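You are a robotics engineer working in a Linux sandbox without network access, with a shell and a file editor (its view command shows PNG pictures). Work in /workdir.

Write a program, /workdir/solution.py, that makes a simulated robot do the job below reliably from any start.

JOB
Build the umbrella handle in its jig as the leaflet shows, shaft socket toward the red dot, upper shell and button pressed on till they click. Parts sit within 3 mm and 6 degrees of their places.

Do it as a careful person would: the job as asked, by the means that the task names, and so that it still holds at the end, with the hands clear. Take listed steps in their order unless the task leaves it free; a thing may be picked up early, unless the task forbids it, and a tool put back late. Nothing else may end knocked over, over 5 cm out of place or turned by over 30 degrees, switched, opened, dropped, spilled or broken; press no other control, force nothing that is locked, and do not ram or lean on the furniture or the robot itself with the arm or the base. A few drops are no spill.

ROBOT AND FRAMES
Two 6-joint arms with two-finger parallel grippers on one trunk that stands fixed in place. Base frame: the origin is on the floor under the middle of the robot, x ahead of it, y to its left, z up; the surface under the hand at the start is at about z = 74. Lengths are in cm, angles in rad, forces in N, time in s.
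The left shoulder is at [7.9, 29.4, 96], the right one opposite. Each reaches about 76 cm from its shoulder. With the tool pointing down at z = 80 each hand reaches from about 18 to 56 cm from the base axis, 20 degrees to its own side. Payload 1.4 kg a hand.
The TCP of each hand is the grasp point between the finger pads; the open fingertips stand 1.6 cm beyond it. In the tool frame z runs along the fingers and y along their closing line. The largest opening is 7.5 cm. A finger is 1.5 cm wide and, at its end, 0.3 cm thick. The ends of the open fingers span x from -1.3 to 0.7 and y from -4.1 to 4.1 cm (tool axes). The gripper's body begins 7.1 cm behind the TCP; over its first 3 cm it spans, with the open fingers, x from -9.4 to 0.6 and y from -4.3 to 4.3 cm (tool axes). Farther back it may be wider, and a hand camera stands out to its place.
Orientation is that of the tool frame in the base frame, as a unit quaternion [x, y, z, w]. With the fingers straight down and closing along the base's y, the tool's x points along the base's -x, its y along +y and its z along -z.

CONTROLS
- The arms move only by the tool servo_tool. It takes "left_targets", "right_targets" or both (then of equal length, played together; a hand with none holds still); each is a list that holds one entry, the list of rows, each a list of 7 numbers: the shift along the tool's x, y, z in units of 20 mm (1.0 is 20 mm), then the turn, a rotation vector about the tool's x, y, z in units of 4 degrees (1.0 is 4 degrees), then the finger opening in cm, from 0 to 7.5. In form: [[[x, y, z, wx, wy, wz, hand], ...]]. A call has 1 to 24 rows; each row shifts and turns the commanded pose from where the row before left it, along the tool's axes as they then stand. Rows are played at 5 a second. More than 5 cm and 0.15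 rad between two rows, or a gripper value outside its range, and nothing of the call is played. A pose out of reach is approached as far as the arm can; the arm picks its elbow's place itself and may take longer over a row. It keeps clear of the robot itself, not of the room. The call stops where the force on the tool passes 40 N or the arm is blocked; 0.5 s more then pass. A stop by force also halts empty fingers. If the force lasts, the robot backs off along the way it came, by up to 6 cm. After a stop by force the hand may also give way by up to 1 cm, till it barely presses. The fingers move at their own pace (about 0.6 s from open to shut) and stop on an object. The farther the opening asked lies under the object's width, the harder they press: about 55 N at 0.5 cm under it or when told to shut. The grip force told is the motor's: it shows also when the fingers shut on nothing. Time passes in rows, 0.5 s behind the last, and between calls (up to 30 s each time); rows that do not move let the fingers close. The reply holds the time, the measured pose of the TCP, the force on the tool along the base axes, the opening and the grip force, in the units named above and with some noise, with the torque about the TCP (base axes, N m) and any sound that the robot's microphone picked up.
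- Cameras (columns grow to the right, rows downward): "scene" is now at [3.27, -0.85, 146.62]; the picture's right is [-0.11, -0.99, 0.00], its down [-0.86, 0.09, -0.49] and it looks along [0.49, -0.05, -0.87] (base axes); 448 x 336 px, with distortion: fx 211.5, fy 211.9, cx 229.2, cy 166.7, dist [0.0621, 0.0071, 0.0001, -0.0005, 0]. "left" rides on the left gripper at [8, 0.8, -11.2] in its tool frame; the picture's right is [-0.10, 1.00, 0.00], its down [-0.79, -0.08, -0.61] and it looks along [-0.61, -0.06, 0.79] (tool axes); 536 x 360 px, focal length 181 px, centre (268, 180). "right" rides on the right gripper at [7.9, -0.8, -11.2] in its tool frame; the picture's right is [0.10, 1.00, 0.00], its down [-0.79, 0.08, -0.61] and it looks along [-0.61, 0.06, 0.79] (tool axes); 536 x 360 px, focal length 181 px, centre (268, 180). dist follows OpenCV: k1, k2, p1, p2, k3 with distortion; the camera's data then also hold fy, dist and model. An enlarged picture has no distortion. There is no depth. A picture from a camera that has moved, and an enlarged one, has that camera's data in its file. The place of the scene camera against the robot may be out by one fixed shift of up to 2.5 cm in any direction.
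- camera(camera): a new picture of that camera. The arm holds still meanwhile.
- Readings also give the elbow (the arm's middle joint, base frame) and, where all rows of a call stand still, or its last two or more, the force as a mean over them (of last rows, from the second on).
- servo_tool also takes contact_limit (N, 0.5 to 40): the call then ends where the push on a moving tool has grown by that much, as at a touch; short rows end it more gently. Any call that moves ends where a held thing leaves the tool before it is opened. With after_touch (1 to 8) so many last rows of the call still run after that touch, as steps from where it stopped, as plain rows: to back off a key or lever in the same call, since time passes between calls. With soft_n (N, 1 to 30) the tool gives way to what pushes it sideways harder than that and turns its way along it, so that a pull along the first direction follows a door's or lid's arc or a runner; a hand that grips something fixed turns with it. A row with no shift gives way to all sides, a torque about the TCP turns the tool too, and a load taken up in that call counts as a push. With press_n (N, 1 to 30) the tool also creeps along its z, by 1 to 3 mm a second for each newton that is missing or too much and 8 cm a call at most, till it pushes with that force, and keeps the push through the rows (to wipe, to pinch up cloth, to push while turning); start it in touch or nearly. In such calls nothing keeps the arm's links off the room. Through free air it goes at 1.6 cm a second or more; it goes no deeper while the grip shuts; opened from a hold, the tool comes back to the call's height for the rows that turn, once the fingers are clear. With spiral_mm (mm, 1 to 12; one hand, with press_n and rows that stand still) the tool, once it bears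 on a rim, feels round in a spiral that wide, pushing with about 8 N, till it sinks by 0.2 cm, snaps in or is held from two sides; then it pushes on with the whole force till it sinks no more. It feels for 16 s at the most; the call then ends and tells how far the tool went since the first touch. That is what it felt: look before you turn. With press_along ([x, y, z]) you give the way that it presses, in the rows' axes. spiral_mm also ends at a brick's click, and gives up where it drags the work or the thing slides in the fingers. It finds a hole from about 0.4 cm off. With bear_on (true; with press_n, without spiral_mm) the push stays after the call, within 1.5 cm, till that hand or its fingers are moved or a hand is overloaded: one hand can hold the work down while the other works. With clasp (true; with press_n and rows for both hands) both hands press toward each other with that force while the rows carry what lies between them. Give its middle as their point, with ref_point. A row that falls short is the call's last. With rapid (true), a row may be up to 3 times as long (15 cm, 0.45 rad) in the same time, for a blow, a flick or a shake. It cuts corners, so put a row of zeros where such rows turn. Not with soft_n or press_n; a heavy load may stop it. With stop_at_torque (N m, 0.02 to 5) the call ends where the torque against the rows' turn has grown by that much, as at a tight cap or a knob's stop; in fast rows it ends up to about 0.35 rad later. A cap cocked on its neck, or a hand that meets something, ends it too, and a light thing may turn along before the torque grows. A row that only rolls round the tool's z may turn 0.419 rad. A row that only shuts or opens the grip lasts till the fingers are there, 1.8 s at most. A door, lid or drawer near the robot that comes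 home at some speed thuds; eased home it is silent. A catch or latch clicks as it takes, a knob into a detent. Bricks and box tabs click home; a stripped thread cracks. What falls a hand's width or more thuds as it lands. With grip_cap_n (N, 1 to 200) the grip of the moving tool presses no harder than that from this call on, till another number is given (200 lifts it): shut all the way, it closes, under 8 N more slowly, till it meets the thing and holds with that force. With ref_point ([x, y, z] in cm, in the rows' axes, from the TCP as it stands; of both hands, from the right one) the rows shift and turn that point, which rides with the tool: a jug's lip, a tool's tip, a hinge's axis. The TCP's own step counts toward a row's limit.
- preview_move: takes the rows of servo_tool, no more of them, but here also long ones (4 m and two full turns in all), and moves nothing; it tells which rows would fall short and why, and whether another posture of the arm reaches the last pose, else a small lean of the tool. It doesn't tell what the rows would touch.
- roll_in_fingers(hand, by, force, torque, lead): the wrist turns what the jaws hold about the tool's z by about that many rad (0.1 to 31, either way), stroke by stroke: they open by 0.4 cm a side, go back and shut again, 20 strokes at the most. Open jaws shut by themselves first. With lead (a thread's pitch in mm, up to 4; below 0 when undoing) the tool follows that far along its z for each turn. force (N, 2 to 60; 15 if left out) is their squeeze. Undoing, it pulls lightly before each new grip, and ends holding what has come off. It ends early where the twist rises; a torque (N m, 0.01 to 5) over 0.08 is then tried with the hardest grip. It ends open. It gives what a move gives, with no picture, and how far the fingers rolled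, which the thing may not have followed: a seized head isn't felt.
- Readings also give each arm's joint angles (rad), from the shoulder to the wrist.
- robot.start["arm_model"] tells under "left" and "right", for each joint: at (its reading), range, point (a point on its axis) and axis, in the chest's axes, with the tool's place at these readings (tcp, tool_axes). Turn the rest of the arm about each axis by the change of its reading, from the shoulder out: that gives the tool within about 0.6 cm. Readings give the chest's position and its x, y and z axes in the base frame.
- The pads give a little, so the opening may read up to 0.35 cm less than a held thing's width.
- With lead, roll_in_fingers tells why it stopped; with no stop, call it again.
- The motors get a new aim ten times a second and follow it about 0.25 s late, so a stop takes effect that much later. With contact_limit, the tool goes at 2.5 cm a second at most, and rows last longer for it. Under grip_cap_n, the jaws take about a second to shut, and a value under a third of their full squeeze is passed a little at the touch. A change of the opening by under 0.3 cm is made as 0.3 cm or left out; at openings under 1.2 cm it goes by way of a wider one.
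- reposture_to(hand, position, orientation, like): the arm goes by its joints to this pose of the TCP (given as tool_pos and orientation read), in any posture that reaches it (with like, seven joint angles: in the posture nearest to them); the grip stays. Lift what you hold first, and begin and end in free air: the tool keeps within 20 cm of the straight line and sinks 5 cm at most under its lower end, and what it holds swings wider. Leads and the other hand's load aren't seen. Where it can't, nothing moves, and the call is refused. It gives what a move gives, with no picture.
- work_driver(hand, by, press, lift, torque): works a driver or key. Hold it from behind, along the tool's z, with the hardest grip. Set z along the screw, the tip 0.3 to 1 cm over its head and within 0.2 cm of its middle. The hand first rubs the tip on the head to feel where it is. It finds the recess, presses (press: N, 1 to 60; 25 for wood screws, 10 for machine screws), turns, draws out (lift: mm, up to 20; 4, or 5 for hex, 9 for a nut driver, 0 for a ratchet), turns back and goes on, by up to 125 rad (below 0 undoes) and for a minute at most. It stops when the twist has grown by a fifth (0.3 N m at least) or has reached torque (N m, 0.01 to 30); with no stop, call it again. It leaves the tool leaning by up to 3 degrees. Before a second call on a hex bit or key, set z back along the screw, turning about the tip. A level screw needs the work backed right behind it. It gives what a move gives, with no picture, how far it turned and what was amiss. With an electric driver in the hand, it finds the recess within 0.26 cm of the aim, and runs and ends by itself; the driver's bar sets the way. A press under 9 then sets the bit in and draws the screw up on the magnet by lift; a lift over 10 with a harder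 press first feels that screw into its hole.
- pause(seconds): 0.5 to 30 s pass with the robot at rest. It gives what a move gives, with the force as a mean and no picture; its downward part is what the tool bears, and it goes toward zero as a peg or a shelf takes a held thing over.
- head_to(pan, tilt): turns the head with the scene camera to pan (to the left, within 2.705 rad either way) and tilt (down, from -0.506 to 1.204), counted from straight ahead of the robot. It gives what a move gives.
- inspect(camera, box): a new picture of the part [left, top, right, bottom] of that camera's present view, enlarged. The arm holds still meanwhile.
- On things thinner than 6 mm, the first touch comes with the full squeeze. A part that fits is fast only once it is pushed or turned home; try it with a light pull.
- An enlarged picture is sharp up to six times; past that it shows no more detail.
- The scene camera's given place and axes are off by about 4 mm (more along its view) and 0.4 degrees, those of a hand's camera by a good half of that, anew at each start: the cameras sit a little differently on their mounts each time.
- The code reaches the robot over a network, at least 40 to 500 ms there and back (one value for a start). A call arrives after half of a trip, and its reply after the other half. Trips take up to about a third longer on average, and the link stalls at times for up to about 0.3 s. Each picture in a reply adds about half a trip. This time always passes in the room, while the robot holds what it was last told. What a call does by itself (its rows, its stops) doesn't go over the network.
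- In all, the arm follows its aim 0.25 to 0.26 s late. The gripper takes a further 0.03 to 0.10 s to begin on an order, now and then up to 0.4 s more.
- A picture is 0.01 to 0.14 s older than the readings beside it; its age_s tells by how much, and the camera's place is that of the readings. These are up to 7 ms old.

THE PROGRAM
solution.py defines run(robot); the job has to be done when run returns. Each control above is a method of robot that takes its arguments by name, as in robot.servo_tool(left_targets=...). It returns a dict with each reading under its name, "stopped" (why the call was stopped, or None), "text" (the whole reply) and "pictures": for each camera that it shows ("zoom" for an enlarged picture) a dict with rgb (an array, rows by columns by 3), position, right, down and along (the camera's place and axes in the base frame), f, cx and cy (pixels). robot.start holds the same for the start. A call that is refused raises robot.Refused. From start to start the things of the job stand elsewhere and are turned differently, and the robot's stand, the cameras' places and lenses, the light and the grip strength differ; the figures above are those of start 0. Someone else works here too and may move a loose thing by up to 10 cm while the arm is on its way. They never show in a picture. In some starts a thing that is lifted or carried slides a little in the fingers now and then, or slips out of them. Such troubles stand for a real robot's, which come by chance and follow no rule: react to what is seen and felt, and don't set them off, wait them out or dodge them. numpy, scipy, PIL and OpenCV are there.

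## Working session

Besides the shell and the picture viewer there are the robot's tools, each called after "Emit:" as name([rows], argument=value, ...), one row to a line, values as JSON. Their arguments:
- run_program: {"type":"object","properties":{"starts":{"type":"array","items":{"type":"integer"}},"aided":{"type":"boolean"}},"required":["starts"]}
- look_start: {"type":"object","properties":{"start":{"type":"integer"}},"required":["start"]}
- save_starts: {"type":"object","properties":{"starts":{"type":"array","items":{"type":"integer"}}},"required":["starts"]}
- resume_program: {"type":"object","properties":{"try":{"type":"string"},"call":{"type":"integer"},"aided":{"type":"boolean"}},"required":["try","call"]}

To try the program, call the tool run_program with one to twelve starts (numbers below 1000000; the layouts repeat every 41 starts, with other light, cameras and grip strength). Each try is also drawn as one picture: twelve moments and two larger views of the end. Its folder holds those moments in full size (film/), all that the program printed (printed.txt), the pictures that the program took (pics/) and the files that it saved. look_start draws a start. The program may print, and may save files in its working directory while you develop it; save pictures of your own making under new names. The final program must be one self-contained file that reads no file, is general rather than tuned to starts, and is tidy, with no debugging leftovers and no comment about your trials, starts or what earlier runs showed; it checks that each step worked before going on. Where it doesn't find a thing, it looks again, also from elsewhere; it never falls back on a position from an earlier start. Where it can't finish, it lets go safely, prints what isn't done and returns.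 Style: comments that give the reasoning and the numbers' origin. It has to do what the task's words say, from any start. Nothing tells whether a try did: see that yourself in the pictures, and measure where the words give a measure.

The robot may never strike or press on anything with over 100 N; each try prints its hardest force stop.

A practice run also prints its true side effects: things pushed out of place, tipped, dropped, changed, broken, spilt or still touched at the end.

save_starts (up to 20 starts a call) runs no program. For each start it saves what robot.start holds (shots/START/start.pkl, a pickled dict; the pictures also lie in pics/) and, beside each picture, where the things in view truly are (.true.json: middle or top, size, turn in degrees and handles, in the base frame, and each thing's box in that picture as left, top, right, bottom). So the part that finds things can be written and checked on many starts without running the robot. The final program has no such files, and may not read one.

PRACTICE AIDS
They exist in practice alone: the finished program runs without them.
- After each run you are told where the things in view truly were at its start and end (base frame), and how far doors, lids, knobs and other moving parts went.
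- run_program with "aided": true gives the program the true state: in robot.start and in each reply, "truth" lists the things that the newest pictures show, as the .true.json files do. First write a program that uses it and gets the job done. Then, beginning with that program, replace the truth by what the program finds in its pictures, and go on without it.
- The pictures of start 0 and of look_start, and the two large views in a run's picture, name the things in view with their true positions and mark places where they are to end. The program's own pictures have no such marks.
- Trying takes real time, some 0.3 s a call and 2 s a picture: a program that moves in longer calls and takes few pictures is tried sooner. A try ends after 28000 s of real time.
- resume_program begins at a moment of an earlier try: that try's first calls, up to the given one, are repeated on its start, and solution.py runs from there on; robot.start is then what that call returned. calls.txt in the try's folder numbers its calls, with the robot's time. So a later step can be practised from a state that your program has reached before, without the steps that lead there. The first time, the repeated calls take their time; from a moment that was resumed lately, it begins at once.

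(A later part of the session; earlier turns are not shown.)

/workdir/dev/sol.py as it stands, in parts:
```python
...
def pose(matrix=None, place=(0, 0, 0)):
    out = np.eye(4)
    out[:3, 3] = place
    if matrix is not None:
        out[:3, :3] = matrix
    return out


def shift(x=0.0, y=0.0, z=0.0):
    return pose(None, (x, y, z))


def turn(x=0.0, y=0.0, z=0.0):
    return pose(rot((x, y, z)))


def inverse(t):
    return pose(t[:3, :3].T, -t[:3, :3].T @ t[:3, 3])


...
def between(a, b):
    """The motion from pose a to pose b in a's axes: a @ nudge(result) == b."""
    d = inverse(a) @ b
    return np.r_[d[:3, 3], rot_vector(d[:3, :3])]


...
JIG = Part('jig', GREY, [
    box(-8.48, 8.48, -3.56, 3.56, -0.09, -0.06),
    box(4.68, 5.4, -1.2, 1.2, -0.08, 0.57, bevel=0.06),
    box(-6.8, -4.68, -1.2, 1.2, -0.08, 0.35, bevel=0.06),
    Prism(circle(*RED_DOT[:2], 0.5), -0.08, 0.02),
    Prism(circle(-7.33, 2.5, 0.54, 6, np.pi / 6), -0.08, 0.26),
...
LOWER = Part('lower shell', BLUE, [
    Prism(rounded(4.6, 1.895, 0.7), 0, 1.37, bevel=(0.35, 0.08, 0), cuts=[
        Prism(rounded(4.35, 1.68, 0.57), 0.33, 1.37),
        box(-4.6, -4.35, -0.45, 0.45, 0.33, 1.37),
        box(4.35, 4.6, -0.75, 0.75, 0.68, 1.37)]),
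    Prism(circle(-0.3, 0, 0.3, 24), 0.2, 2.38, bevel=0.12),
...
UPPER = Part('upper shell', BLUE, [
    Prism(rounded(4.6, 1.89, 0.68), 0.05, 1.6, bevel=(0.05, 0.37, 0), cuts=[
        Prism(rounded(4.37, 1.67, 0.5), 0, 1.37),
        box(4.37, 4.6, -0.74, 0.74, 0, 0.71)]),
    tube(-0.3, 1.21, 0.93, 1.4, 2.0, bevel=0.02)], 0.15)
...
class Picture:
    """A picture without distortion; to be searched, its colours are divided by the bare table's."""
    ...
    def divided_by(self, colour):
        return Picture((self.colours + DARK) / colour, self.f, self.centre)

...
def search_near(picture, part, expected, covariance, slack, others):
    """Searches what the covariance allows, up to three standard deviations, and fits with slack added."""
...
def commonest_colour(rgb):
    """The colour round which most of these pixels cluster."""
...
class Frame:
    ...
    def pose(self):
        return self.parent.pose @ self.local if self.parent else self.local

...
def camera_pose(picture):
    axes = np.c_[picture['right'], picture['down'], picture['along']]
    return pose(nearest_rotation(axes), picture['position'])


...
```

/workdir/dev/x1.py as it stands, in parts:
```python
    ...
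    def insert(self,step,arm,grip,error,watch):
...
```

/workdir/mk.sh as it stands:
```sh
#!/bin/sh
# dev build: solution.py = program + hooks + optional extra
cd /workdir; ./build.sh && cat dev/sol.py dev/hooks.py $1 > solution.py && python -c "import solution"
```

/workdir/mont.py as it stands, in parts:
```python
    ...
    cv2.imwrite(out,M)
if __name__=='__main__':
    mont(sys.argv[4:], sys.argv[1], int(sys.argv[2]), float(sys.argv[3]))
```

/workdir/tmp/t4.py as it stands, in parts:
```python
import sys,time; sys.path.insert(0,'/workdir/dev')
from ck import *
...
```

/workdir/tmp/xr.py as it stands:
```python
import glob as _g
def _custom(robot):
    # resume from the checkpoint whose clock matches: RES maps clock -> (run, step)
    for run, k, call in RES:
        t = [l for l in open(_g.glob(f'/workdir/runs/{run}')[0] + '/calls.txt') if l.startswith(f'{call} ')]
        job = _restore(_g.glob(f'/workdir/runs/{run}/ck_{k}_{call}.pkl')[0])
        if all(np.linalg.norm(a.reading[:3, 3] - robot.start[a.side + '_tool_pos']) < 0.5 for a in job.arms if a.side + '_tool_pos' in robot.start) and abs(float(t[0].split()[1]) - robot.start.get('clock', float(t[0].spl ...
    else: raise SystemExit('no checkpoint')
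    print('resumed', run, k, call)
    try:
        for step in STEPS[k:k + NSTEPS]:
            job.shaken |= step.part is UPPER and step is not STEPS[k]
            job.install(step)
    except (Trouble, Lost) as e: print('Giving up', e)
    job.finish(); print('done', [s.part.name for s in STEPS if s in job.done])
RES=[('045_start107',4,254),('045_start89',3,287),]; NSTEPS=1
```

Emit:
run_program(starts=[40,331,335,339,343,347,352,355,358,363])

```text
start 40: the program ran to its end; ended at 1018 s after 560 calls; force stops 0; side effects: none; picture: runs/054_start40/film.png
truly, at the start (base frame, cm): blue lower shell middle [42.2, 19.5, 75.2], turned -139.0 degrees; cream shaft socket middle [34.6, 20.8, 75.0], turned 71.0 degrees; steel spring middle [40.2, 3.4, 74.4], turned 169.0 degrees; white catch middle [26.6, 6.7, 74.5], turned -19.0 degrees; yellow lock block middle [59.5, 6.1, 74.8], turned -178.0 degrees; black strap eye middle [22.8, 9.8, 74.5], turned -134.0 degrees; blue upper shell middle [38.5, -3.4, 75.0], turned -25.0 degrees; red button middle [65.1, -1.9, 74.6], turned -14.0 degrees; leaflet middle [65.3, 19.6, 87.3], turned -44.0 degrees; blue parts box middle [62.9, -30.4, 76.0], turned -41.0 degrees
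truly, at the end (base frame, cm): blue lower shell middle [47.7, 7.4, 76.2], turned -45.0 degrees; cream shaft socket middle [50.3, 4.8, 76.4], turned -43.0 degrees; steel spring middle [47.4, 7.7, 75.8], turned 7.0 degrees; white catch middle [47.8, 7.3, 76.8], turned -46.0 degrees; black strap eye middle [44.2, 11.0, 75.9], turned -45.0 degrees; blue upper shell middle [47.7, 7.4, 77.4], turned -45.0 degrees; red button middle [47.5, 7.6, 78.6], turned -1.0 degrees; light switch rocker middle [52.0, 52.0, 124.3], turned to 7.0 degrees (shut -7.0, open 7.0)
truly, parts that move: light switch rocker turns from -7 (shut) to 7 (open) degrees: 7 at the start, 7 to 7 on the way, 7 at the end; small brown carton left bottom flap turns from 90 (shut) to 0 (open) degrees: 0 at the start, 0 to 0 on the way, 0 at the end; small brown carton front bottom flap turns from 90 (shut) to 0 (open) degrees: 0 at the start, 0 to 0 on the way, 0 at the end; small brown carton left wall turns from 90 (shut) to 0 (open) degrees: 2 at the start, 2 to 2 on the way, 2 at the end; small brown carton left top flap turns from 90 (shut) to 0 (open) degrees: 0 at the start, 0 to 0 on the way, 0 at the end
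shaft socket: the shaft socket is not where it was
The handle is built.

start 331: the program ran to its end; ended at 1223 s after 677 calls; force stops 0; side effects: none; picture: runs/054_start331/film.png
truly, at the start (base frame, cm): blue lower shell middle [33.1, 6.1, 75.2], turned 151.0 degrees; cream shaft socket middle [46.1, -0.8, 75.0], turned -135.0 degrees; steel spring middle [42.3, 3.0, 74.4], turned -144.0 degrees; white catch middle [47.2, -12.8, 74.5], turned 72.0 degrees; yellow lock block middle [35.5, 23.0, 74.8], turned 150.0 degrees; black strap eye middle [44.9, 24.3, 74.5], turned 150.0 degrees; blue upper shell middle [52.5, -7.5, 75.0], turned -88.0 degrees; red button middle [64.6, -2.4, 74.6], turned 125.0 degrees; leaflet middle [65.3, 22.7, 87.3], turned -47.0 degrees
truly, at the end (base frame, cm): blue lower shell middle [51.3, 11.0, 76.2], turned -45.0 degrees; cream shaft socket middle [54.0, 8.3, 76.4], turned -45.0 degrees; white catch middle [51.4, 10.8, 76.8], turned -45.0 degrees; yellow lock block middle [49.6, 12.7, 76.2], turned -45.0 degrees; black strap eye middle [47.8, 14.5, 75.9], turned -45.0 degrees; blue upper shell middle [51.3, 11.0, 77.4], turned -45.0 degrees; red button middle [51.1, 11.2, 78.6], turned 128.0 degrees
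truly, parts that move: small brown carton left bottom flap turns from 90 (shut) to 0 (open) degrees: 0 at the start, 0 to 0 on the way, 0 at the end; small brown carton front bottom flap turns from 90 (shut) to 0 (open) degrees: 0 at the start, 0 to 0 on the way, 0 at the end; small brown carton left wall turns from 90 (shut) to 0 (open) degrees: 2 at the start, 2 to 2 on the way, 2 at the end; small brown carton left top flap turns from 90 (shut) to 0 (open) degrees: 0 at the start, 0 to 0 on the way, 0 at the end
shaft socket: the shaft socket is not where it was
The handle is built.

start 335: the program ran to its end; ended at 892 s after 583 calls; force stops 0; side effects: none; picture: runs/054_start335/film.png
truly, at the start (base frame, cm): blue lower shell middle [25.3, 19.4, 75.2], turned 138.0 degrees; cream shaft socket middle [34.3, 12.0, 75.0], turned 7.0 degrees; white catch middle [32.9, 20.6, 74.5], turned 26.0 degrees; yellow lock block middle [20.1, 17.3, 74.8], turned 148.0 degrees; black strap eye middle [54.4, 2.7, 74.5], turned 85.0 degrees; blue upper shell middle [49.3, -3.7, 75.0], turned 130.0 degrees; red button middle [36.9, 4.9, 74.6], turned 2.0 degrees; leaflet middle [58.5, 32.5, 87.3], turned -47.0 degrees; blue parts box middle [59.4, -19.8, 76.0], turned -41.0 degrees
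truly, at the end (base frame, cm): blue lower shell middle [44.2, 18.1, 76.2], turned -45.0 degrees; cream shaft socket middle [46.8, 15.4, 76.4], turned -44.0 degrees; white catch middle [44.3, 17.9, 76.8], turned -45.0 degrees; yellow lock block middle [42.4, 19.9, 76.2], turned 135.0 degrees; black strap eye middle [40.7, 21.6, 75.9], turned -45.0 degrees; blue upper shell middle [44.2, 18.1, 77.4], turned -45.0 degrees; red button middle [43.9, 18.3, 78.6], turned 7.0 degrees
truly, parts that move: small brown carton left bottom flap turns from 90 (shut) to 0 (open) degrees: 0 at the start, 0 to 0 on the way, 0 at the end; small brown carton front bottom flap turns from 90 (shut) to 0 (open) degrees: 0 at the start, 0 to 0 on the way, 0 at the end; small brown carton left wall turns from 90 (shut) to 0 (open) degrees: 2 at the start, 2 to 2 on the way, 2 at the end; small brown carton left top flap turns from 90 (shut) to 0 (open) degrees: 0 at the start, 0 to 0 on the way, 0 at the end
The handle is built.

start 339: the program ran to its end; ended at 1019 s after 519 calls; force stops 0; side effects: none; picture: runs/054_start339/film.png
truly, at the start (base frame, cm): blue lower shell middle [43.1, 18.6, 75.2], turned 142.0 degrees; cream shaft socket middle [46.9, -9.3, 75.0], turned 171.0 degrees; white catch middle [42.8, 1.1, 74.5], turned -8.0 degrees; yellow lock block middle [30.1, 18.4, 74.8], turned 101.0 degrees; black strap eye middle [35.7, 9.9, 74.5], turned 45.0 degrees; blue upper shell middle [46.0, -18.0, 75.0], turned -146.0 degrees; red button middle [30.6, -12.4, 74.6], turned -151.0 degrees; blue parts box middle [33.0, -36.0, 76.0], turned -86.0 degrees; yellow parts box middle [43.0, -36.0, 76.0], turned -93.0 degrees; green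 parts box middle [53.0, -36.0, 76.0], turned -88.0 degrees
truly, at the end (base frame, cm): blue lower shell middle [49.0, 1.6, 76.2], turned -90.0 degrees; cream shaft socket middle [49.0, -2.1, 76.4], turned -90.0 degrees; white catch middle [49.0, 1.3, 76.8], turned -92.0 degrees; yellow lock block middle [49.0, 4.0, 76.2], turned 91.0 degrees; black strap eye middle [49.0, 6.5, 75.9], turned -90.0 degrees; blue upper shell middle [49.0, 1.6, 77.4], turned -90.0 degrees; red button middle [49.0, 1.9, 78.6], turned 11.0 degrees; small brown carton left bottom flap middle [34.0, -56.5, 74.9], turned to 0.0 degrees (shut 90.0, open 0.0); small brown carton front bottom flap middle [33.6, -60.0, 74.2], turned to 0.0 degrees (shut 90.0, open 0.0); blue parts box middle [33.0, -36.0, 76.0], turned -86.0 degrees; small brown carton left wall middle [43.0, -56.5, 74.9], turned to 2.0 degrees (shut 90.0, open 0.0); small brown carton middle [43.0, -60.0, 74.2], turned -90.0 degrees; yellow parts box middle [43.0, -36.0, 76.0], turned -93.0 degrees; small brown carton back bottom flap middle [33.6, -77.0, 75.2], turned to 0.0 degrees (shut 90.0, open 0.0); small brown carton left top flap middle [52.0, -56.5, 74.9], turned to 0.0 degrees (shut 90.0, open 0.0)
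truly, parts that move: small brown carton left bottom flap turns from 90 (shut) to 0 (open) degrees: 0 at the start, 0 to 0 on the way, 0 at the end; small brown carton left wall turns from 90 (shut) to 0 (open) degrees: 2 at the start, 2 to 2 on the way, 2 at the end; small brown carton front bottom flap turns from 90 (shut) to 0 (open) degrees: 0 at the start, 0 to 0 on the way, 0 at the end; small brown carton left top flap turns from 90 (shut) to 0 (open) degrees: 0 at the start, 0 to 0 on the way, 0 at the end; small brown carton back bottom flap turns from 90 (shut) to 0 (open) degrees: 0 at the start, 0 to 0 on the way, 0 at the end; small brown carton front top flap turns from 90 (shut) to 0 (open) degrees: 0 at the start, 0 to 0 on the way, 0 at the end
The handle is built.

start 343: the program ran to its end; ended at 690 s after 477 calls; force stops 0; side effects: none; picture: runs/054_start343/film.png
truly, at the start (base frame, cm): blue lower shell middle [27.4, 6.8, 75.2], turned 152.0 degrees; cream shaft socket middle [49.5, 17.7, 75.0], turned 75.0 degrees; white catch middle [40.2, -15.5, 74.5], turned -60.0 degrees; yellow lock block middle [32.2, 20.8, 74.8], turned -43.0 degrees; black strap eye middle [39.7, -3.2, 74.5], turned -165.0 degrees; blue upper shell middle [49.9, -4.9, 75.0], turned -37.0 degrees; red button middle [30.3, 15.5, 74.6], turned -137.0 degrees; leaflet middle [61.7, 25.6, 87.3], turned -47.0 degrees; blue parts box middle [59.4, -26.9, 76.0], turned -41.0 degrees; yellow parts box middle [66.5, -19.8, 76.0], turned -48.0 degrees
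truly, at the end (base frame, cm): blue lower shell middle [44.1, 11.0, 76.2], turned -45.0 degrees; cream shaft socket middle [46.8, 8.4, 76.4], turned -44.0 degrees; white catch middle [44.3, 10.8, 76.8], turned -44.0 degrees; yellow lock block middle [42.3, 12.7, 76.2], turned -45.0 degrees; black strap eye middle [40.6, 14.5, 75.9], turned -45.0 degrees; blue upper shell middle [44.1, 11.0, 77.4], turned -45.0 degrees; red button middle [43.9, 11.2, 78.6], turned -140.0 degrees
truly, parts that move: small brown carton left bottom flap turns from 90 (shut) to 0 (open) degrees: 0 at the start, 0 to 0 on the way, 0 at the end; small brown carton left wall turns from 90 (shut) to 0 (open) degrees: 2 at the start, 2 to 2 on the way, 2 at the end; small brown carton front bottom flap turns from 90 (shut) to 0 (open) degrees: 0 at the start, 0 to 0 on the way, 0 at the end; small brown carton left top flap turns from 90 (shut) to 0 (open) degrees: 0 at the start, 0 to 0 on the way, 0 at the end
The handle is built.

start 347: the program ran to its end; ended at 1404 s after 694 calls; force stops 0; side effects: none; picture: runs/054_start347/film.png
truly, at the start (base frame, cm): blue lower shell middle [51.9, 20.9, 75.2], turned 0.0 degrees; cream shaft socket middle [41.3, 23.0, 75.0], turned -30.0 degrees; white catch middle [49.6, -8.0, 74.5], turned 104.0 degrees; yellow lock block middle [34.9, 14.5, 74.8], turned 50.0 degrees; black strap eye middle [43.5, -5.9, 74.5], turned 40.0 degrees; blue upper shell middle [54.7, -16.0, 75.0], turned 74.0 degrees; red button middle [47.1, 13.5, 74.6], turned -89.0 degrees; blue parts box middle [38.0, -31.0, 76.0], turned -86.0 degrees; yellow parts box middle [48.0, -31.0, 76.0], turned -93.0 degrees; green parts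 box middle [58.0, -31.0, 76.0], turned -88.0 degrees; small brown carton left bottom flap middle [39.0, -51.5, 74.9], turned to 0.0 degrees (shut 90.0, open 0.0)
truly, at the end (base frame, cm): blue lower shell middle [53.9, 6.5, 76.2], turned -90.0 degrees; cream shaft socket middle [53.9, 2.9, 76.4], turned -90.0 degrees; white catch middle [53.9, 6.3, 76.8], turned -89.0 degrees; yellow lock block middle [53.9, 9.0, 76.2], turned 90.0 degrees; black strap eye middle [53.9, 11.5, 75.9], turned -91.0 degrees; blue upper shell middle [53.9, 6.2, 77.4], turned -90.0 degrees; red button middle [53.9, 6.5, 78.6], turned -61.0 degrees; small brown carton left bottom flap middle [39.0, -51.5, 74.9], turned to 0.0 degrees (shut 90.0, open 0.0); small brown carton front bottom flap middle [38.6, -55.0, 74.2], turned to 0.0 degrees (shut 90.0, open 0.0); blue parts box middle [38.0, -31.0, 76.0], turned -86.0 degrees; small brown carton back bottom flap middle [38.6, -72.0, 75.2], turned to 0.0 degrees (shut 90.0, open 0.0); small brown carton left wall middle [48.0, -51.5, 74.9], turned to 2.0 degrees (shut 90.0, open 0.0); small brown carton middle [48.0, -55.0, 74.2], turned -90.0 degrees
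truly, parts that move: small brown carton left bottom flap turns from 90 (shut) to 0 (open) degrees: 0 at the start, 0 to 0 on the way, 0 at the end; small brown carton front bottom flap turns from 90 (shut) to 0 (open) degrees: 0 at the start, 0 to 0 on the way, 0 at the end; small brown carton left wall turns from 90 (shut) to 0 (open) degrees: 2 at the start, 2 to 2 on the way, 2 at the end; small brown carton left top flap turns from 90 (shut) to 0 (open) degrees: 0 at the start, 0 to 0 on the way, 0 at the end; small brown carton back bottom flap turns from 90 (shut) to 0 (open) degrees: 0 at the start, 0 to 0 on the way, 0 at the end; small brown carton front top flap turns from 90 (shut) to 0 (open) degrees: 0 at the start, 0 to 0 on the way, 0 at the end
The handle is built.

start 352: the program ran to its end; ended at 1157 s after 638 calls; force stops 0; side effects: none; picture: runs/054_start352/film.png
truly, at the start (base frame, cm): blue lower shell middle [44.1, -12.1, 75.2], turned -127.0 degrees; cream shaft socket middle [42.9, 8.1, 75.0], turned -153.0 degrees; white catch middle [57.6, -30.0, 74.5], turned -117.0 degrees; yellow lock block middle [37.0, -4.4, 74.8], turned -49.0 degrees; black strap eye middle [39.7, -0.2, 74.5], turned -139.0 degrees; blue upper shell middle [49.0, -19.9, 75.0], turned -152.0 degrees; red button middle [63.5, -26.2, 74.6], turned 65.0 degrees; blue parts box middle [66.5, -41.0, 76.0], turned -41.0 degrees
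truly, at the end (base frame, cm): blue lower shell middle [51.2, -3.2, 76.2], turned -45.0 degrees; cream shaft socket middle [53.9, -5.8, 76.4], turned -45.0 degrees; yellow lock block middle [49.5, -1.4, 76.2], turned -45.0 degrees; black strap eye middle [47.7, 0.3, 75.9], turned -45.0 degrees; blue upper shell middle [51.2, -3.2, 77.4], turned -45.0 degrees; red button middle [51.0, -2.9, 78.6], turned 59.0 degrees
truly, parts that move: light switch rocker turns from -7 (shut) to 7 (open) degrees: 7 at the start, 7 to 7 on the way, 7 at the end; small brown carton left top flap turns from 90 (shut) to 0 (open) degrees: 0 at the start, 0 to 0 on the way, 0 at the end; small brown carton left wall turns from 90 (shut) to 0 (open) degrees: 2 at the start, 2 to 2 on the way, 2 at the end; small brown carton left bottom flap turns from 90 (shut) to 0 (open) degrees: 0 at the start, 0 to 0 on the way, 0 at the end
The handle is built.

start 355: the program ran to its end; ended at 930 s after 598 calls; force stops 0; side effects: none; picture: runs/054_start355/film.png
truly, at the start (base frame, cm): blue lower shell middle [35.9, 15.4, 75.2], turned -162.0 degrees; cream shaft socket middle [47.5, -11.9, 75.0], turned 31.0 degrees; white catch middle [40.1, 4.8, 74.5], turned 90.0 degrees; yellow lock block middle [21.6, 6.2, 74.8], turned -85.0 degrees; black strap eye middle [27.4, 1.6, 74.5], turned -128.0 degrees; blue upper shell middle [43.3, -4.9, 75.0], turned 48.0 degrees; red button middle [31.5, -4.3, 74.6], turned 38.0 degrees; leaflet middle [64.7, 22.1, 87.3], turned -46.0 degrees; blue parts box middle [62.9, -30.4, 76.0], turned -41.0 degrees
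truly, at the end (base frame, cm): blue lower shell middle [47.7, 7.4, 76.2], turned -45.0 degrees; cream shaft socket middle [50.3, 4.7, 76.4], turned -45.0 degrees; white catch middle [47.8, 7.2, 76.8], turned -45.0 degrees; yellow lock block middle [45.9, 9.1, 76.2], turned 135.0 degrees; black strap eye middle [44.2, 10.9, 75.9], turned -48.0 degrees; blue upper shell middle [47.7, 7.4, 77.4], turned -45.0 degrees; red button middle [47.5, 7.6, 78.6], turned 104.0 degrees
truly, parts that move: small brown carton left bottom flap turns from 90 (shut) to 0 (open) degrees: 0 at the start, 0 to 0 on the way, 0 at the end; small brown carton left wall turns from 90 (shut) to 0 (open) degrees: 2 at the start, 2 to 2 on the way, 2 at the end; small brown carton left top flap turns from 90 (shut) to 0 (open) degrees: 0 at the start, 0 to 0 on the way, 0 at the end
The handle is built.

start 358: the program ran to its end; ended at 1162 s after 686 calls; force stops 0; side effects: none; picture: runs/054_start358/film.png
truly, at the start (base frame, cm): blue lower shell middle [41.6, -17.4, 75.2], turned -160.0 degrees; cream shaft socket middle [67.7, -25.9, 75.0], turned -179.0 degrees; steel spring middle [37.0, 7.5, 74.4], turned -98.0 degrees; white catch middle [54.5, 3.3, 74.5], turned 112.0 degrees; yellow lock block middle [29.8, 1.7, 74.8], turned 174.0 degrees; black strap eye middle [51.2, -12.9, 74.5], turned 86.0 degrees; blue upper shell middle [62.2, -14.8, 75.0], turned 61.0 degrees; red button middle [37.0, -4.2, 74.6], turned -44.0 degrees; blue parts box middle [66.5, -41.0, 76.0], turned -41.0 degrees
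truly, at the end (base frame, cm): blue lower shell middle [51.3, -3.2, 76.2], turned -45.0 degrees; cream shaft socket middle [54.0, -5.9, 76.4], turned -45.0 degrees; white catch middle [51.4, -3.3, 76.8], turned -45.0 degrees; yellow lock block middle [49.6, -1.4, 76.2], turned 135.0 degrees; black strap eye middle [47.7, 0.3, 75.9], turned -45.0 degrees; blue upper shell middle [51.3, -3.2, 77.4], turned -45.0 degrees; red button middle [51.1, -3.0, 78.6], turned 111.0 degrees
truly, parts that move: light switch rocker turns from -7 (shut) to 7 (open) degrees: 7 at the start, 7 to 7 on the way, 7 at the end; small brown carton left wall turns from 90 (shut) to 0 (open) degrees: 2 at the start, 2 to 2 on the way, 2 at the end; small brown carton left top flap turns from 90 (shut) to 0 (open) degrees: 0 at the start, 0 to 0 on the way, 0 at the end; small brown carton left bottom flap turns from 90 (shut) to 0 (open) degrees: 0 at the start, 0 to 0 on the way, 0 at the end; small brown carton front bottom flap turns from 90 (shut) to 0 (open) degrees: 0 at the start, 0 to 0 on the way, 0 at the end
The handle is built.

start 363: the program ran to its end; ended at 1011 s after 644 calls; force stops 0; side effects: none; picture: runs/054_start363/film.png
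truly, at the start (base frame, cm): blue lower shell middle [42.1, 15.9, 75.2], turned -147.0 degrees; cream shaft socket middle [38.5, 6.0, 75.0], turned -34.0 degrees; white catch middle [53.1, 18.6, 74.5], turned -80.0 degrees; yellow lock block middle [41.0, 22.6, 74.8], turned 103.0 degrees; black strap eye middle [48.3, -5.4, 74.5], turned 15.0 degrees; blue upper shell middle [62.6, -14.3, 75.0], turned -134.0 degrees; red button middle [46.4, -0.4, 74.6], turned 106.0 degrees; leaflet middle [72.0, 21.9, 87.3], turned -48.0 degrees
truly, at the end (base frame, cm): blue lower shell middle [54.7, 7.4, 76.2], turned -45.0 degrees; cream shaft socket middle [57.3, 4.8, 76.4], turned -45.0 degrees; white catch middle [54.9, 7.2, 76.8], turned -47.0 degrees; yellow lock block middle [53.0, 9.2, 76.2], turned -46.0 degrees; black strap eye middle [51.2, 10.9, 75.9], turned -47.0 degrees; blue upper shell middle [54.7, 7.4, 77.4], turned -45.0 degrees; red button middle [54.5, 7.6, 78.7], turned 128.0 degrees
truly, parts that move: light switch rocker turns from -7 (shut) to 7 (open) degrees: 7 at the start, 7 to 7 on the way, 7 at the end; small brown carton left bottom flap turns from 90 (shut) to 0 (open) degrees: 0 at the start, 0 to 0 on the way, 0 at the end; small brown carton front bottom flap turns from 90 (shut) to 0 (open) degrees: 0 at the start, 0 to 0 on the way, 0 at the end; small brown carton left wall turns from 90 (shut) to 0 (open) degrees: 2 at the start, 2 to 2 on the way, 2 at the end; small brown carton left top flap turns from 90 (shut) to 0 (open) degrees: 0 at the start, 0 to 0 on the way, 0 at the end
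The handle is built.
```

```bash
cd /workdir; ls runs/054_start347 runs/054_start347/film; ls runs/054_start347/pics | wc -l; grep -n -i "snap\|click" runs/054_start347/calls.txt | cut -c1-300; head -5 runs/054_start347/calls.txt | cut -c1-400; cat runs/054_start347/printed.txt
```

```text
runs/054_start347:
calls.txt
film
film.png
pics
printed.txt
solution.py

runs/054_start347/film:
00_0s.png
01_38s.png
02_95s.png
03_161s.png
04_237s.png
05_332s.png
06_510s.png
07_699s.png
08_912s.png
09_1075s.png
10_1257s.png
11_1404s.png
542
1 2.5 s servo_tool
2 2.9 s inspect
3 5.5 s servo_tool
4 6.0 s inspect
5 8.5 s servo_tool
The handle is built.
```

View /workdir/runs/054_start347/film.png

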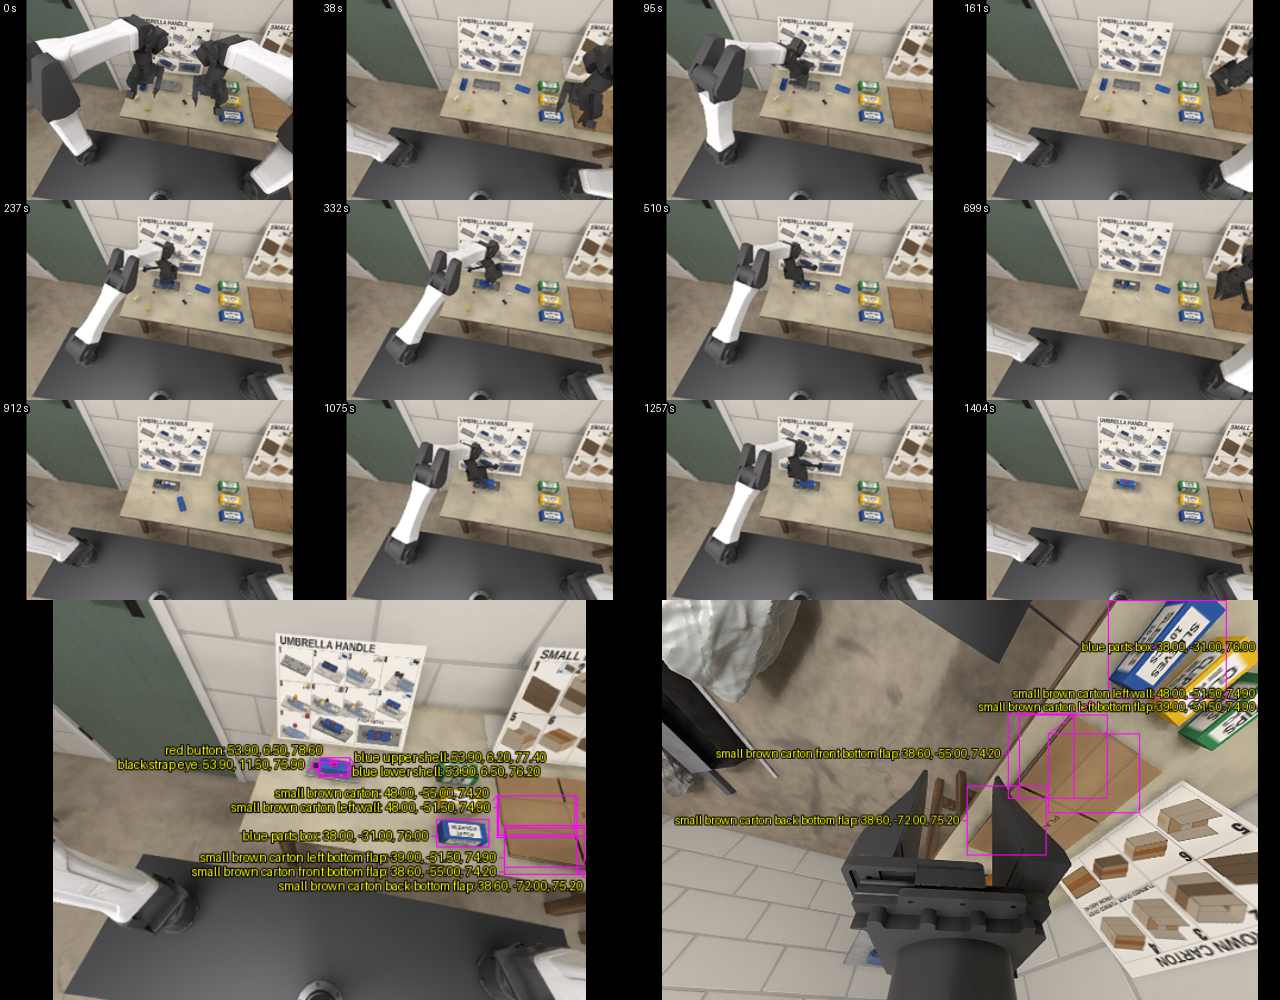

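```bash
cd /workdir; ls runs/054_start347/pics | tail -130 | grep png | tr '\n' ' '; sed -n 520,694p runs/054_start347/calls.txt | awk '{printf "%s:%s:%s ", $1,$2,substr($4,1,3)}'
```

```text
569_zoom.png 571_zoom.png 573_zoom.png 575_zoom.png 577_zoom.png 579_zoom.png 581_zoom.png 586_zoom.png 589_zoom.png 590_zoom.png 592_zoom.png 594_zoom.png 596_zoom.png 598_zoom.png 600_zoom.png 602_zoom.png 604_zoom.png 607_zoom.png 609_zoom.png 615_zoom.png 618_zoom.png 619_zoom.png 621_zoom.png 623_zoom.png 625_zoom.png 627_zoom.png 629_zoom.png 631_zoom.png 637_zoom.png 650_zoom.png 651_zoom.png 654_zoom.png 656_zoom.png 658_zoom.png 660_zoom.png 664_zoom.png 667_zoom.png 668_zoom.png 669_zoom.png 671_zoom.png 673_zoom.png 676_zoom.png 678_zoom.png 680_zoom.png 682_zoom.png 684_zoom.png 697_zoom.png 698_zoom.png 702_zoom.png 703_zoom.png 704_zoom.png 706_zoom.png 710_zoom.png 712_zoom.png 714_zoom.png 716_zoom.png 718_zoom.png 720_zoom.png 722_zoom.png 724_zoom.png 726_zoom.png 728_zoom.png 730_zoom.png 732_zoom.png 734_zoom.png 520:1080.3:ser 521:1080.9:ins 522:1083.2:ser 523:1083.7:ins 524:1085.7:ser 525:1086.3:ins 526:1088.4:ser 527:1088.9:ins 528:1091.0:ser 529:1091.5:ins 530:1093.8:ser 531:1095.4:ser 532:1100.5:ser 533:1105.5:ser 534:1106.1:ins 535:1107.7:ser 536:1110.0:ser 537:1110.6:ins 538:1111.6:ins 539:1114.3:ser 540:1114.8:ins 541:1117.1:ser 542:1117.6:ins 543:1119.8:ser 544:1120.3:ins 545:1122.4:ser 546:1122.9:ins 547:1125.0:ser 548:1125.5:ins 549:1127.8:ser 550:1128.3:ins 551:1130.5:ser 552:1131.0:ins 553:1133.2:ser 554:1133.8:ins 555:1135.9:ser 556:1136.5:ins 557:1138.5:ser 558:1140.2:ser 559:1141.9:ser 560:1147.0:ser 561:1152.0:ser 562:1152.5:ins 563:1154.3:ser 564:1156.5:ser 565:1157.1:ins 566:1158.1:ins 567:1160.8:ser 568:1161.3:ins 569:1163.5:ser 570:1164.0:ins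 571:1166.1:ser 572:1166.7:ins 573:1169.0:ser 574:1169.5:ins 575:1171.7:ser 576:1172.2:ins 577:1174.4:ser 578:1174.8:ins 579:1177.0:ser 580:1178.8:ser 581:1180.4:ser 582:1182.1:ser 583:1183.7:ser 584:1184.3:ins 585:1186.8:ser 586:1189.0:ser 587:1191.2:ser 588:1193.5:ser 589:1195.8:ser 590:1198.1:ser 591:1200.3:ser 592:1204.7:ser 593:1206.5:ser 594:1207.9:ser 595:1210.5:ser 596:1211.0:ins 597:1212.0:ins 598:1217.9:ser 599:1220.3:ser 600:1220.9:ins 601:1223.9:ser 602:1224.4:ins 603:1227.3:ser 604:1227.9:ins 605:1230.1:ser 606:1230.6:ins 607:1233.3:ser 608:1234.6:ser 609:1236.8:ser 610:1237.3:ins 611:1243.8:ser 612:1248.6:ser 613:1249.1:ins 614:1250.1:ins 615:1251.0:ins 616:1253.5:ser 617:1254.0:ins 618:1256.1:ser 619:1256.6:ins 620:1258.7:ser 621:1259.2:ins 622:1261.3:ser 623:1261.8:ins 624:1264.0:ser 625:1264.4:ins 626:1266.4:ser 627:1267.0:ins 628:1269.0:ser 629:1269.5:ins 630:1272.3:ser 631:1274.5:ser 632:1276.7:ser 633:1279.0:ser 634:1281.3:ser 635:1283.6:ser 636:1285.8:ser 637:1288.1:ser 638:1292.7:ser 639:1294.6:ser 640:1295.9:ser 641:1298.7:ser 642:1299.3:ins 643:1300.1:ins 644:1307.0:ser 645:1310.0:ser 646:1312.6:ser 647:1313.1:ins 648:1314.3:ins 649:1315.2:ins 650:1319.3:ser 651:1319.8:ins 652:1324.0:ser 653:1326.8:ser 654:1327.3:ins 655:1329.4:ser 656:1329.9:ins 657:1332.0:ser 658:1332.6:ins 659:1334.7:ser 660:1335.2:ins 661:1337.3:ser 662:1337.8:ins 663:1339.8:ser 664:1340.4:ins 665:1342.5:ser 666:1343.0:ins 667:1345.0:ser 668:1345.6:ins 669:1347.6:ser 670:1348.2:ins 671:1350.3:ser 672:1350.8:ins 673:1352.9:ser 674:1353.5:ins 675:1355.6:ser 676:1356.1:ins 677:1358.1:ser 678:1358.6:ins 679:1361.1:ser 680:1363.3:ser 681:1365.6:ser 682:1367.9:ser 683:1370.2:ser 684:1372.4:ser 685:1374.7:ser 686:1377.0:ser 687:1379.3:ser 688:1384.4:ser 689:1385.6:ser 690:1388.2:ser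 691:1390.8:ser 692:1396.7:ser 693:1402.5:ser 694:1403.8:ser 
```

```bash
cd /workdir; python - <<'E'
import cv2, numpy as np, glob
fs=sorted(glob.glob('runs/054_start347/pics/*_zoom.png'))
names=['609','618','619','631','637','650','651','667','668','669','697','698','702','703','704','734']
ims=[]
for n in names:
    im=cv2.imread(f'runs/054_start347/pics/{n}_zoom.png'); im=cv2.resize(im,(480,322)); cv2.putText(im,n,(4,20),0,0.7,(0,255,255),2); ims.append(im)
cv2.imwrite('tmp/a.png',np.vstack([np.hstack(ims[i:i+4]) for i in range(0,16,4)]))
E
```

```text
(no output)
```

View /workdir/tmp/a.png

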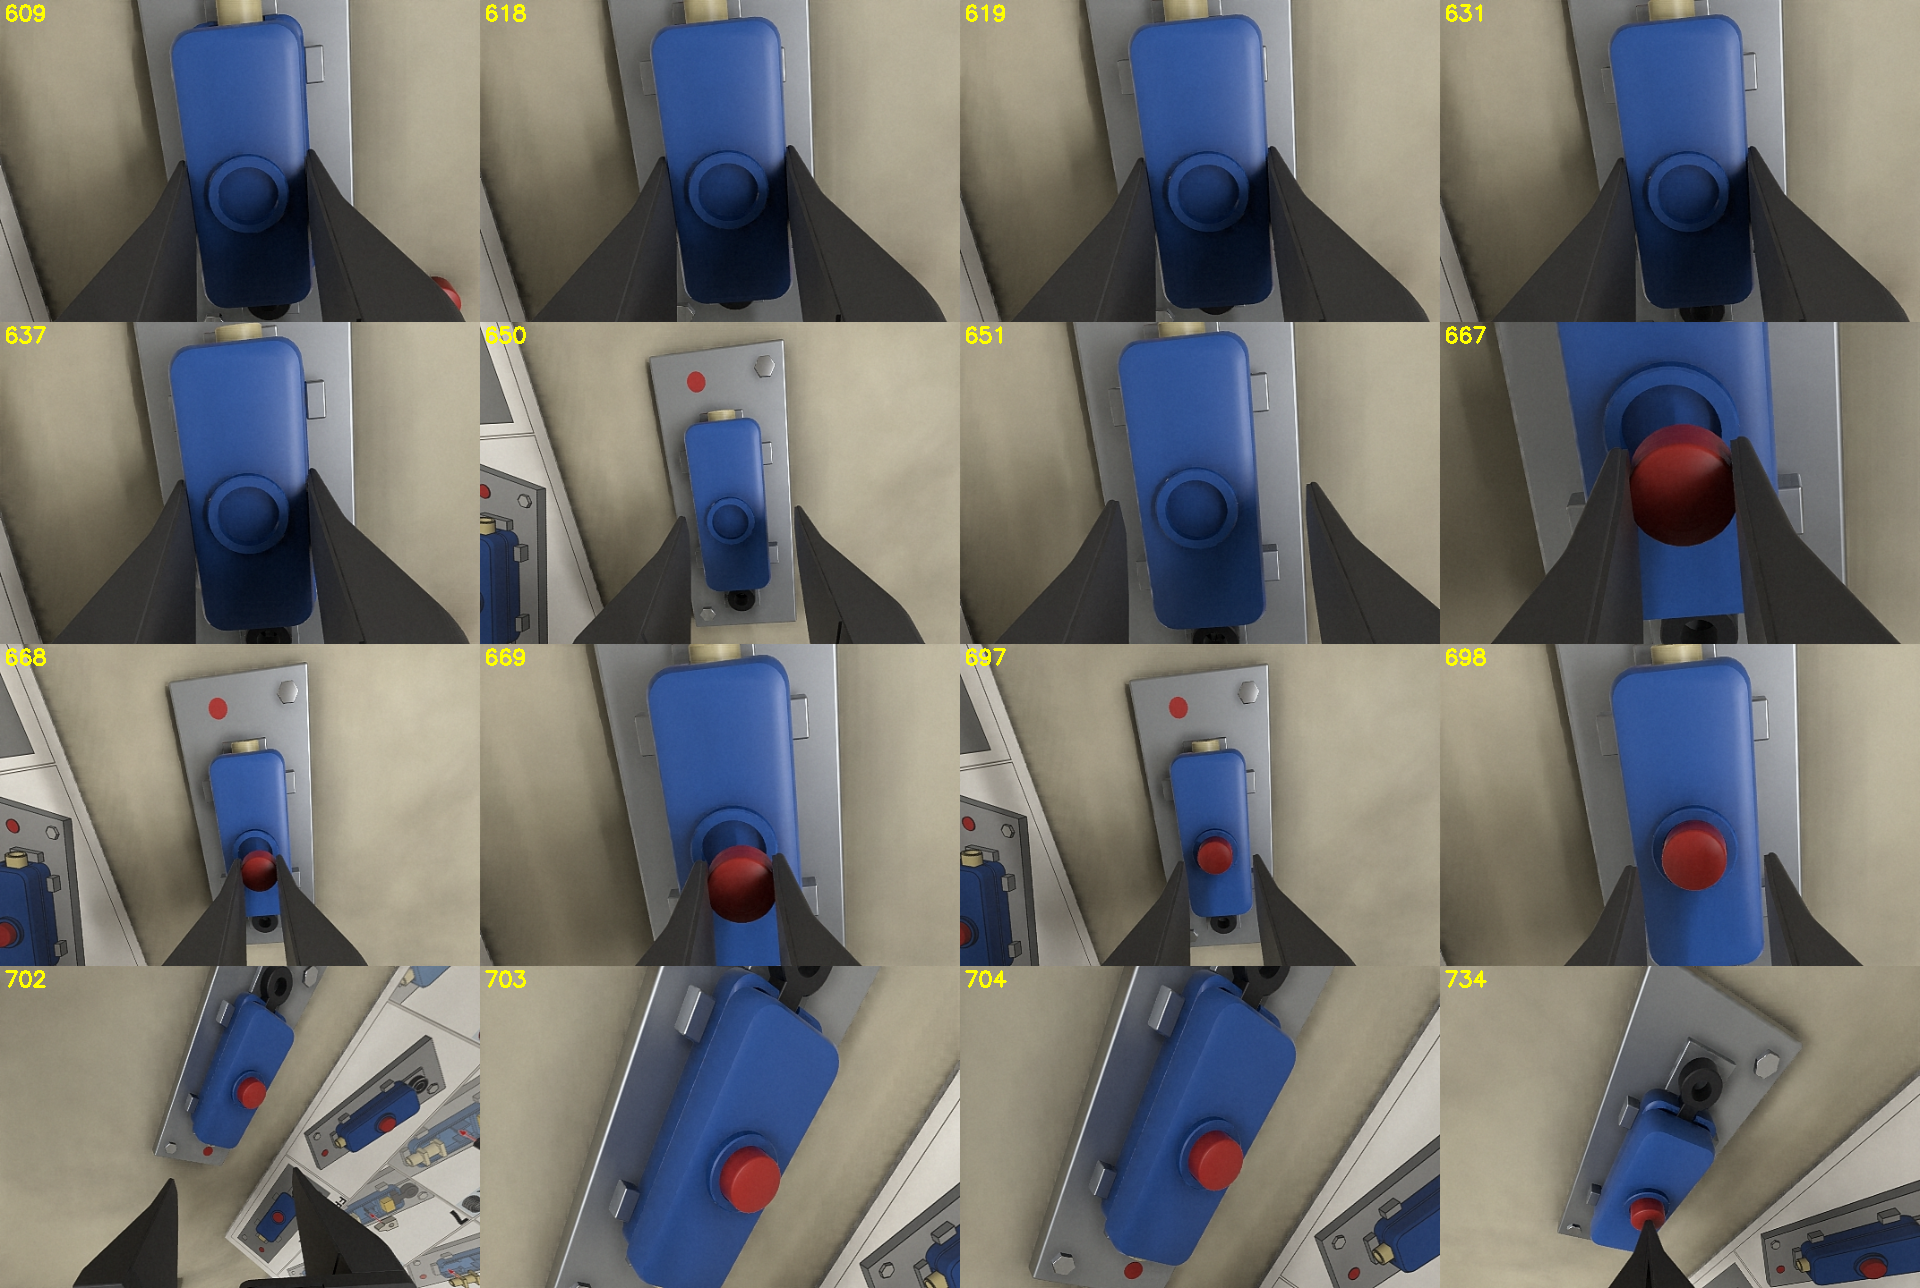

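```bash
cd /workdir; cat runs/054_start347/pics/650_zoom.json; echo; cat dev/ck.py | head -40; cat res.sh; sed -n 80,200p dev/hooks.py; grep -h -i "snap" runs/053_start288/log.txt | cut -c1-400
```

```text
{"position": [52.0, 2.12, 94.13], "right": [-0.9937, 0.0884, -0.0696], "down": [0.0579, 0.9325, 0.3564], "along": [0.0964, 0.3501, -0.9317], "f": 359.5, "cx": 288.9, "cy": 260.6, "age_s": 0.041}
import sys, os, glob, importlib.util
os.chdir('/workdir/tmp'); sys.path.insert(0,'/workdir')
import solution as S
from solution import *
import numpy as np, cv2
class Dummy:
    class Refused(Exception): pass
S._S['proxy']=Dummy()
def ck(run,tag):
    d=sorted(glob.glob('/workdir/runs/'+run))[-1]
    f=sorted(glob.glob(f'{d}/ck_{tag}_*.pkl'),key=lambda f:int(f.split('_')[-1][:-4]))[0]
    return S._restore(f)
def chart(job,path='/workdir/tmp/a.png',marks=()):
    room=job.room; view=TableView(room.overview,room.scene.pose,room.level)
    im=np.dstack([view.lay_out(room.overview.colours[...,i],0) for i in (2,1,0)]); im=np.uint8(np.clip(im*np.array([.82,1,1.05])*170,0,255))
    def outline(m,c):
        cs,_=cv2.findContours(np.uint8(m),cv2.RETR_LIST,cv2.CHAIN_APPROX_NONE); cv2.drawContours(im,cs,-1,c,1)
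    outline(room.free>0,(0,255,0)); outline(room.clutter<=0,(0,0,255)); outline(room.inland>0,(255,255,0))
    for t in room.things.values():
        if t.seen: outline(TableView.distance_to(t.part,t.pose)<=0,(255,0,255))
    im=im[::-1,::-1][:,120:680]
    return np.ascontiguousarray(im)
#!/bin/sh
# res.sh NSTEPS run:step ... : dev build that resumes from checkpoints; prints the calls to resume at
cd /workdir; n=$1; shift; R=""
for a in "$@"; do run=${a%%:*}; k=${a##*:}; f=$(ls runs/$run/ck_${k}_*.pkl | sort -t_ -k4 -n | head -1); c=${f##*_}; c=${c%.pkl}; R="$R('$run',$k,$c),"; echo "$run call $c"; done
(cat dev/x5.py; echo "RES=[$R]; NSTEPS=$n"; [ -f dev/xx.py ] && cat dev/xx.py) > tmp/xr.py; ./mk.sh tmp/xr.py
        if isinstance(r, (bool, np.bool_)): _log('<<', name, r)
        return r
    setattr(cls, name, g)
def _desc(*a, **k):
    out = []
    for x in a[1:]:
        if isinstance(x, Step): out.append(x.part.name)
        elif isinstance(x, Part): out.append(x.name)
        elif isinstance(x, Thing): out.append(x.part.name)
        elif isinstance(x, Arm): out.append(x.side)
        elif isinstance(x, Camera): out.append(x.name)
        elif isinstance(x, Hold): out.append(f'{x.arm.side} w{x.width} {"grip" if x.grip else "LOOSE"} pitch {np.degrees(np.arctan2(-x.hand[2,0],-x.hand[2,2])):.0f} cost {x.cost:.1f}')
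        elif isinstance(x, np.ndarray) and x.shape == (4, 4): out.append(str(x[:3, 3].round(1)))
    return ' '.join(out)
for _c, _ns in ((Room, 'calibrate travel find find_on_jig take_overview is_reversed'), (Planner, 'plan'), (Job, ' '.join(n for n in vars(Job) if not n.startswith('_') and not n.startswith('rate') and n not in ('seat_of', 'steer', 'watch', 'sweep', 'press', 'seating', 'check_hold', 'misfit', 'sight', 'lower', 'advance', 'settle', 'has_clicked', 'shows_again', 'scan_table', 'scan_jig') and callable(getattr(Job, n))))):
    for _n in _ns.split(): _wrap(_c, _n, _desc)
_misfit = Job.misfit
def _mf(self, step):
    r = _misfit(self, step); T = inverse(self.room.seat_of(step)) @ self.things[step.part].pose
    _log('   misfit', step.part.name, round(r, 2), T[:3, 3], np.degrees(rot_vector(T[:3, :3])).round(1)); return r
Job.misfit = _mf
_lower = Job.lower
def _lw(self, *a, **k):
    r = _lower(self, *a, **k); _log('<< lower', round(r, 2)); return r
Job.lower = _lw
_sweep = Job.sweep
def _sw(arm, sight):
    z = arm.reading[2, 3]; r = _sweep(arm, sight); _log('   sweep', r, round(arm.reading[2, 3] - z, 2)); return r
Job.sweep = staticmethod(_sw)
_glide = Arm.glide
def _gl(self, aim, *a, **k):
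    r = _glide(self, aim, *a, **k); rep = _S['reply']
    d = (self.reading - self.aim)[:3, 3]; job = _S.get('job'); rel = ''
    if self.held and job:
        st = [s for s in STEPS if s.part is self.held.part][0]; T = inverse(job.room.seat_of(st)) @ self.held.pose
        if np.linalg.norm(T[:3, 3]) < 6: rel = f'rel {T[:3,3]} {np.degrees(rot_vector(T[:3,:3])).round(1)}'
    _log(' gl', self.side[0], self.pose[:3, 3].round(2), 'r-a', d.round(2), 'dq', np.int32((self.joints - self.chain.solve(self.aim[None], self.joints)[0][0]) * 1e3), 'F', rep.get(self.side + '_mean force'), 'gap', self.gap, rel)
    return r
Arm.glide = _gl
_grip = Arm.grip
def _gr(self, opening, **k):
    a = self.reading; r = _grip(self, opening, **k); _log(' grip', round(opening, 2), 'gap', self.gap, 'moved', (self.reading - a)[:3, 3]); return r
Arm.grip = _gr
_fit_part = fit_part
def fit_part(*a, **k):
    f = _fit_part(*a, **k)
    if _sys._getframe(1).f_code.co_name == '<genexpr>' and _sys._getframe(2).f_code.co_name == 'is_reversed': _log('   way', a[1].name, round(f.support, 2))
    return f
_init = Job.__init__
def _ini(self, *a): _init(self, *a); _S['job'] = self
Job.__init__ = _ini
JIG_SOLID = JIG.solid
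def _named():
    d = {k: v for k, v in globals().items() if isinstance(v, (Shape, type)) and not k.startswith('_') and k != 'Rotation'}
    d.update({f'F{k}': v for k, v in FINGERS.items()}); d.update({f'S{i}': v for i, v in enumerate(STEPS)})
    d.update({f'G{i}_{j}': g for i, v in enumerate(STEPS) for j, g in enumerate(v.grips)})
    d['robot'] = _S['proxy']; return d
def _checkpoint(job, tag):
    ids = {id(v): k for k, v in _named().items()}
    class P(_pk.Pickler):
        def persistent_id(s, o): return ids.get(id(o))
    if job.room.overview is not None: job.room.overview.cache = {}
    with open(f"ck_{tag}_{_S['calls']}.pkl", 'wb') as f: P(f).dump((job, _S['calls'], _S['img']))
    _log('CHECKPOINT', tag, _S['calls'])
def _restore(path):
    d = _named()
    class U(_pk.Unpickler):
        def persistent_load(s, k): return d[k]
    job, _S["calls"], _S["img"] = U(open(path, "rb")).load(); _S["job"] = job; job.planner.mishaps = []
    job.views = []
    for a in job.arms: a.chain.low[2] = 0.3; a.aim_known = getattr(a, "aim_known", True); a.snapped = False
    return job
_install = Job.install
def _inst(self, step):
    _checkpoint(self, STEPS.index(step)); return _install(self, step)
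Job.install = _inst
_run = run
def run(robot):
    t0 = _time.time()
    _S['proxy'] = _Proxy(robot)
    try: globals().get('_custom', _run)(_S['proxy'])
    except Exception as e:
        _log(_tb.format_exc()); print('EXC', repr(e)[:200])
    print('calls', _S['calls'], 'clock', round(_S['clock']), 'real', round(_time.time() - t0), 'cpu', round(_time.process_time()))
[ 544   855.0]     servo_tool left {}   ['heard: snap'] pos [51.03, 3.89, 78.3] F [-1.59, 0.98, 13.24] gap 3.74 34.5
[ 652  1021.4]     servo_tool left {}   ['heard: snap'] pos [50.72, 3.92, 80.44] F [1.21, 0.33, 11.58] gap 0.0 22.1
```

```bash
cd /workdir; cat > dev/meas.py <<'E'
import sys, json, glob; sys.path.insert(0,'/workdir/dev')
from sol import *
np.set_printoptions(precision=2, suppress=True)
def load(f):
    j=json.load(open(f[:-4]+'.json')); rgb=cv2.imread(f)[:,:,::-1]
    return Picture(rgb,j['f'],(j['cx'],j['cy'])), camera_pose(j)
def meas(f,jig,table=None):
    raw,cam=load(f)
    if table is None: table=commonest_colour(raw.colours[::4,::4])
    p=raw.divided_by(table)
    e=inverse(cam)@jig
    oth=[(UPPER,e@shift(z=1.33)),(LOWER,e)]
    fj=search_near(p,JIG,e,np.diag(np.repeat([0.7,0.05],3))**2,np.zeros((6,6)),oth)
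    oth=[(UPPER,fj.pose@shift(z=1.33)),(LOWER,fj.pose)]
    fj=search_near(p,JIG,fj.pose,np.diag(np.repeat([0.3,0.03],3))**2,np.zeros((6,6)),oth)
    fu=search_near(p,UPPER,fj.pose@shift(z=1.33),np.diag([.2,.1,.03,.005,.005,.03])**2,np.zeros((6,6)),[])
    d=between(fj.pose@shift(z=1.33),fu.pose)
    print(f.split('/')[-1],'jig sup %.2f upper sup %.2f'%(fj.support,fu.support),d[:3],np.degrees(d[3:]))
    return table
if __name__=='__main__':
    run=sys.argv[1]; x,y,a=map(float,sys.argv[2:5]); jig=shift(x,y,75)@turn(z=np.radians(a)); t=None
    for n in sys.argv[5:]:
        t=meas(f'runs/{run}/pics/{n}_zoom.png',jig,t)
E
python dev/meas.py 054_start347 53.9 6.5 -90 650 668 697 702 706 734
```

```text
650_zoom.png jig sup 0.88 upper sup 0.98 [ 0.35 -0.14  0.01] [ 0.04  0.07 -0.37]
668_zoom.png jig sup 0.79 upper sup 0.78 [ 0.34 -0.12  0.01] [ 0.    0.06 -0.25]
697_zoom.png jig sup 0.83 upper sup 0.88 [ 0.37 -0.14  0.  ] [ 0.01  0.04 -0.19]
702_zoom.png jig sup 0.93 upper sup 0.74 [ 0.31 -0.07  0.01] [ 0.04 -0.02 -0.1 ]
706_zoom.png jig sup 0.93 upper sup 0.76 [ 0.34 -0.09  0.01] [ 0.01 -0.05 -0.27]
734_zoom.png jig sup 0.88 upper sup 0.76 [ 0.33 -0.1   0.02] [ 0.03 -0.02 -0.15]
```

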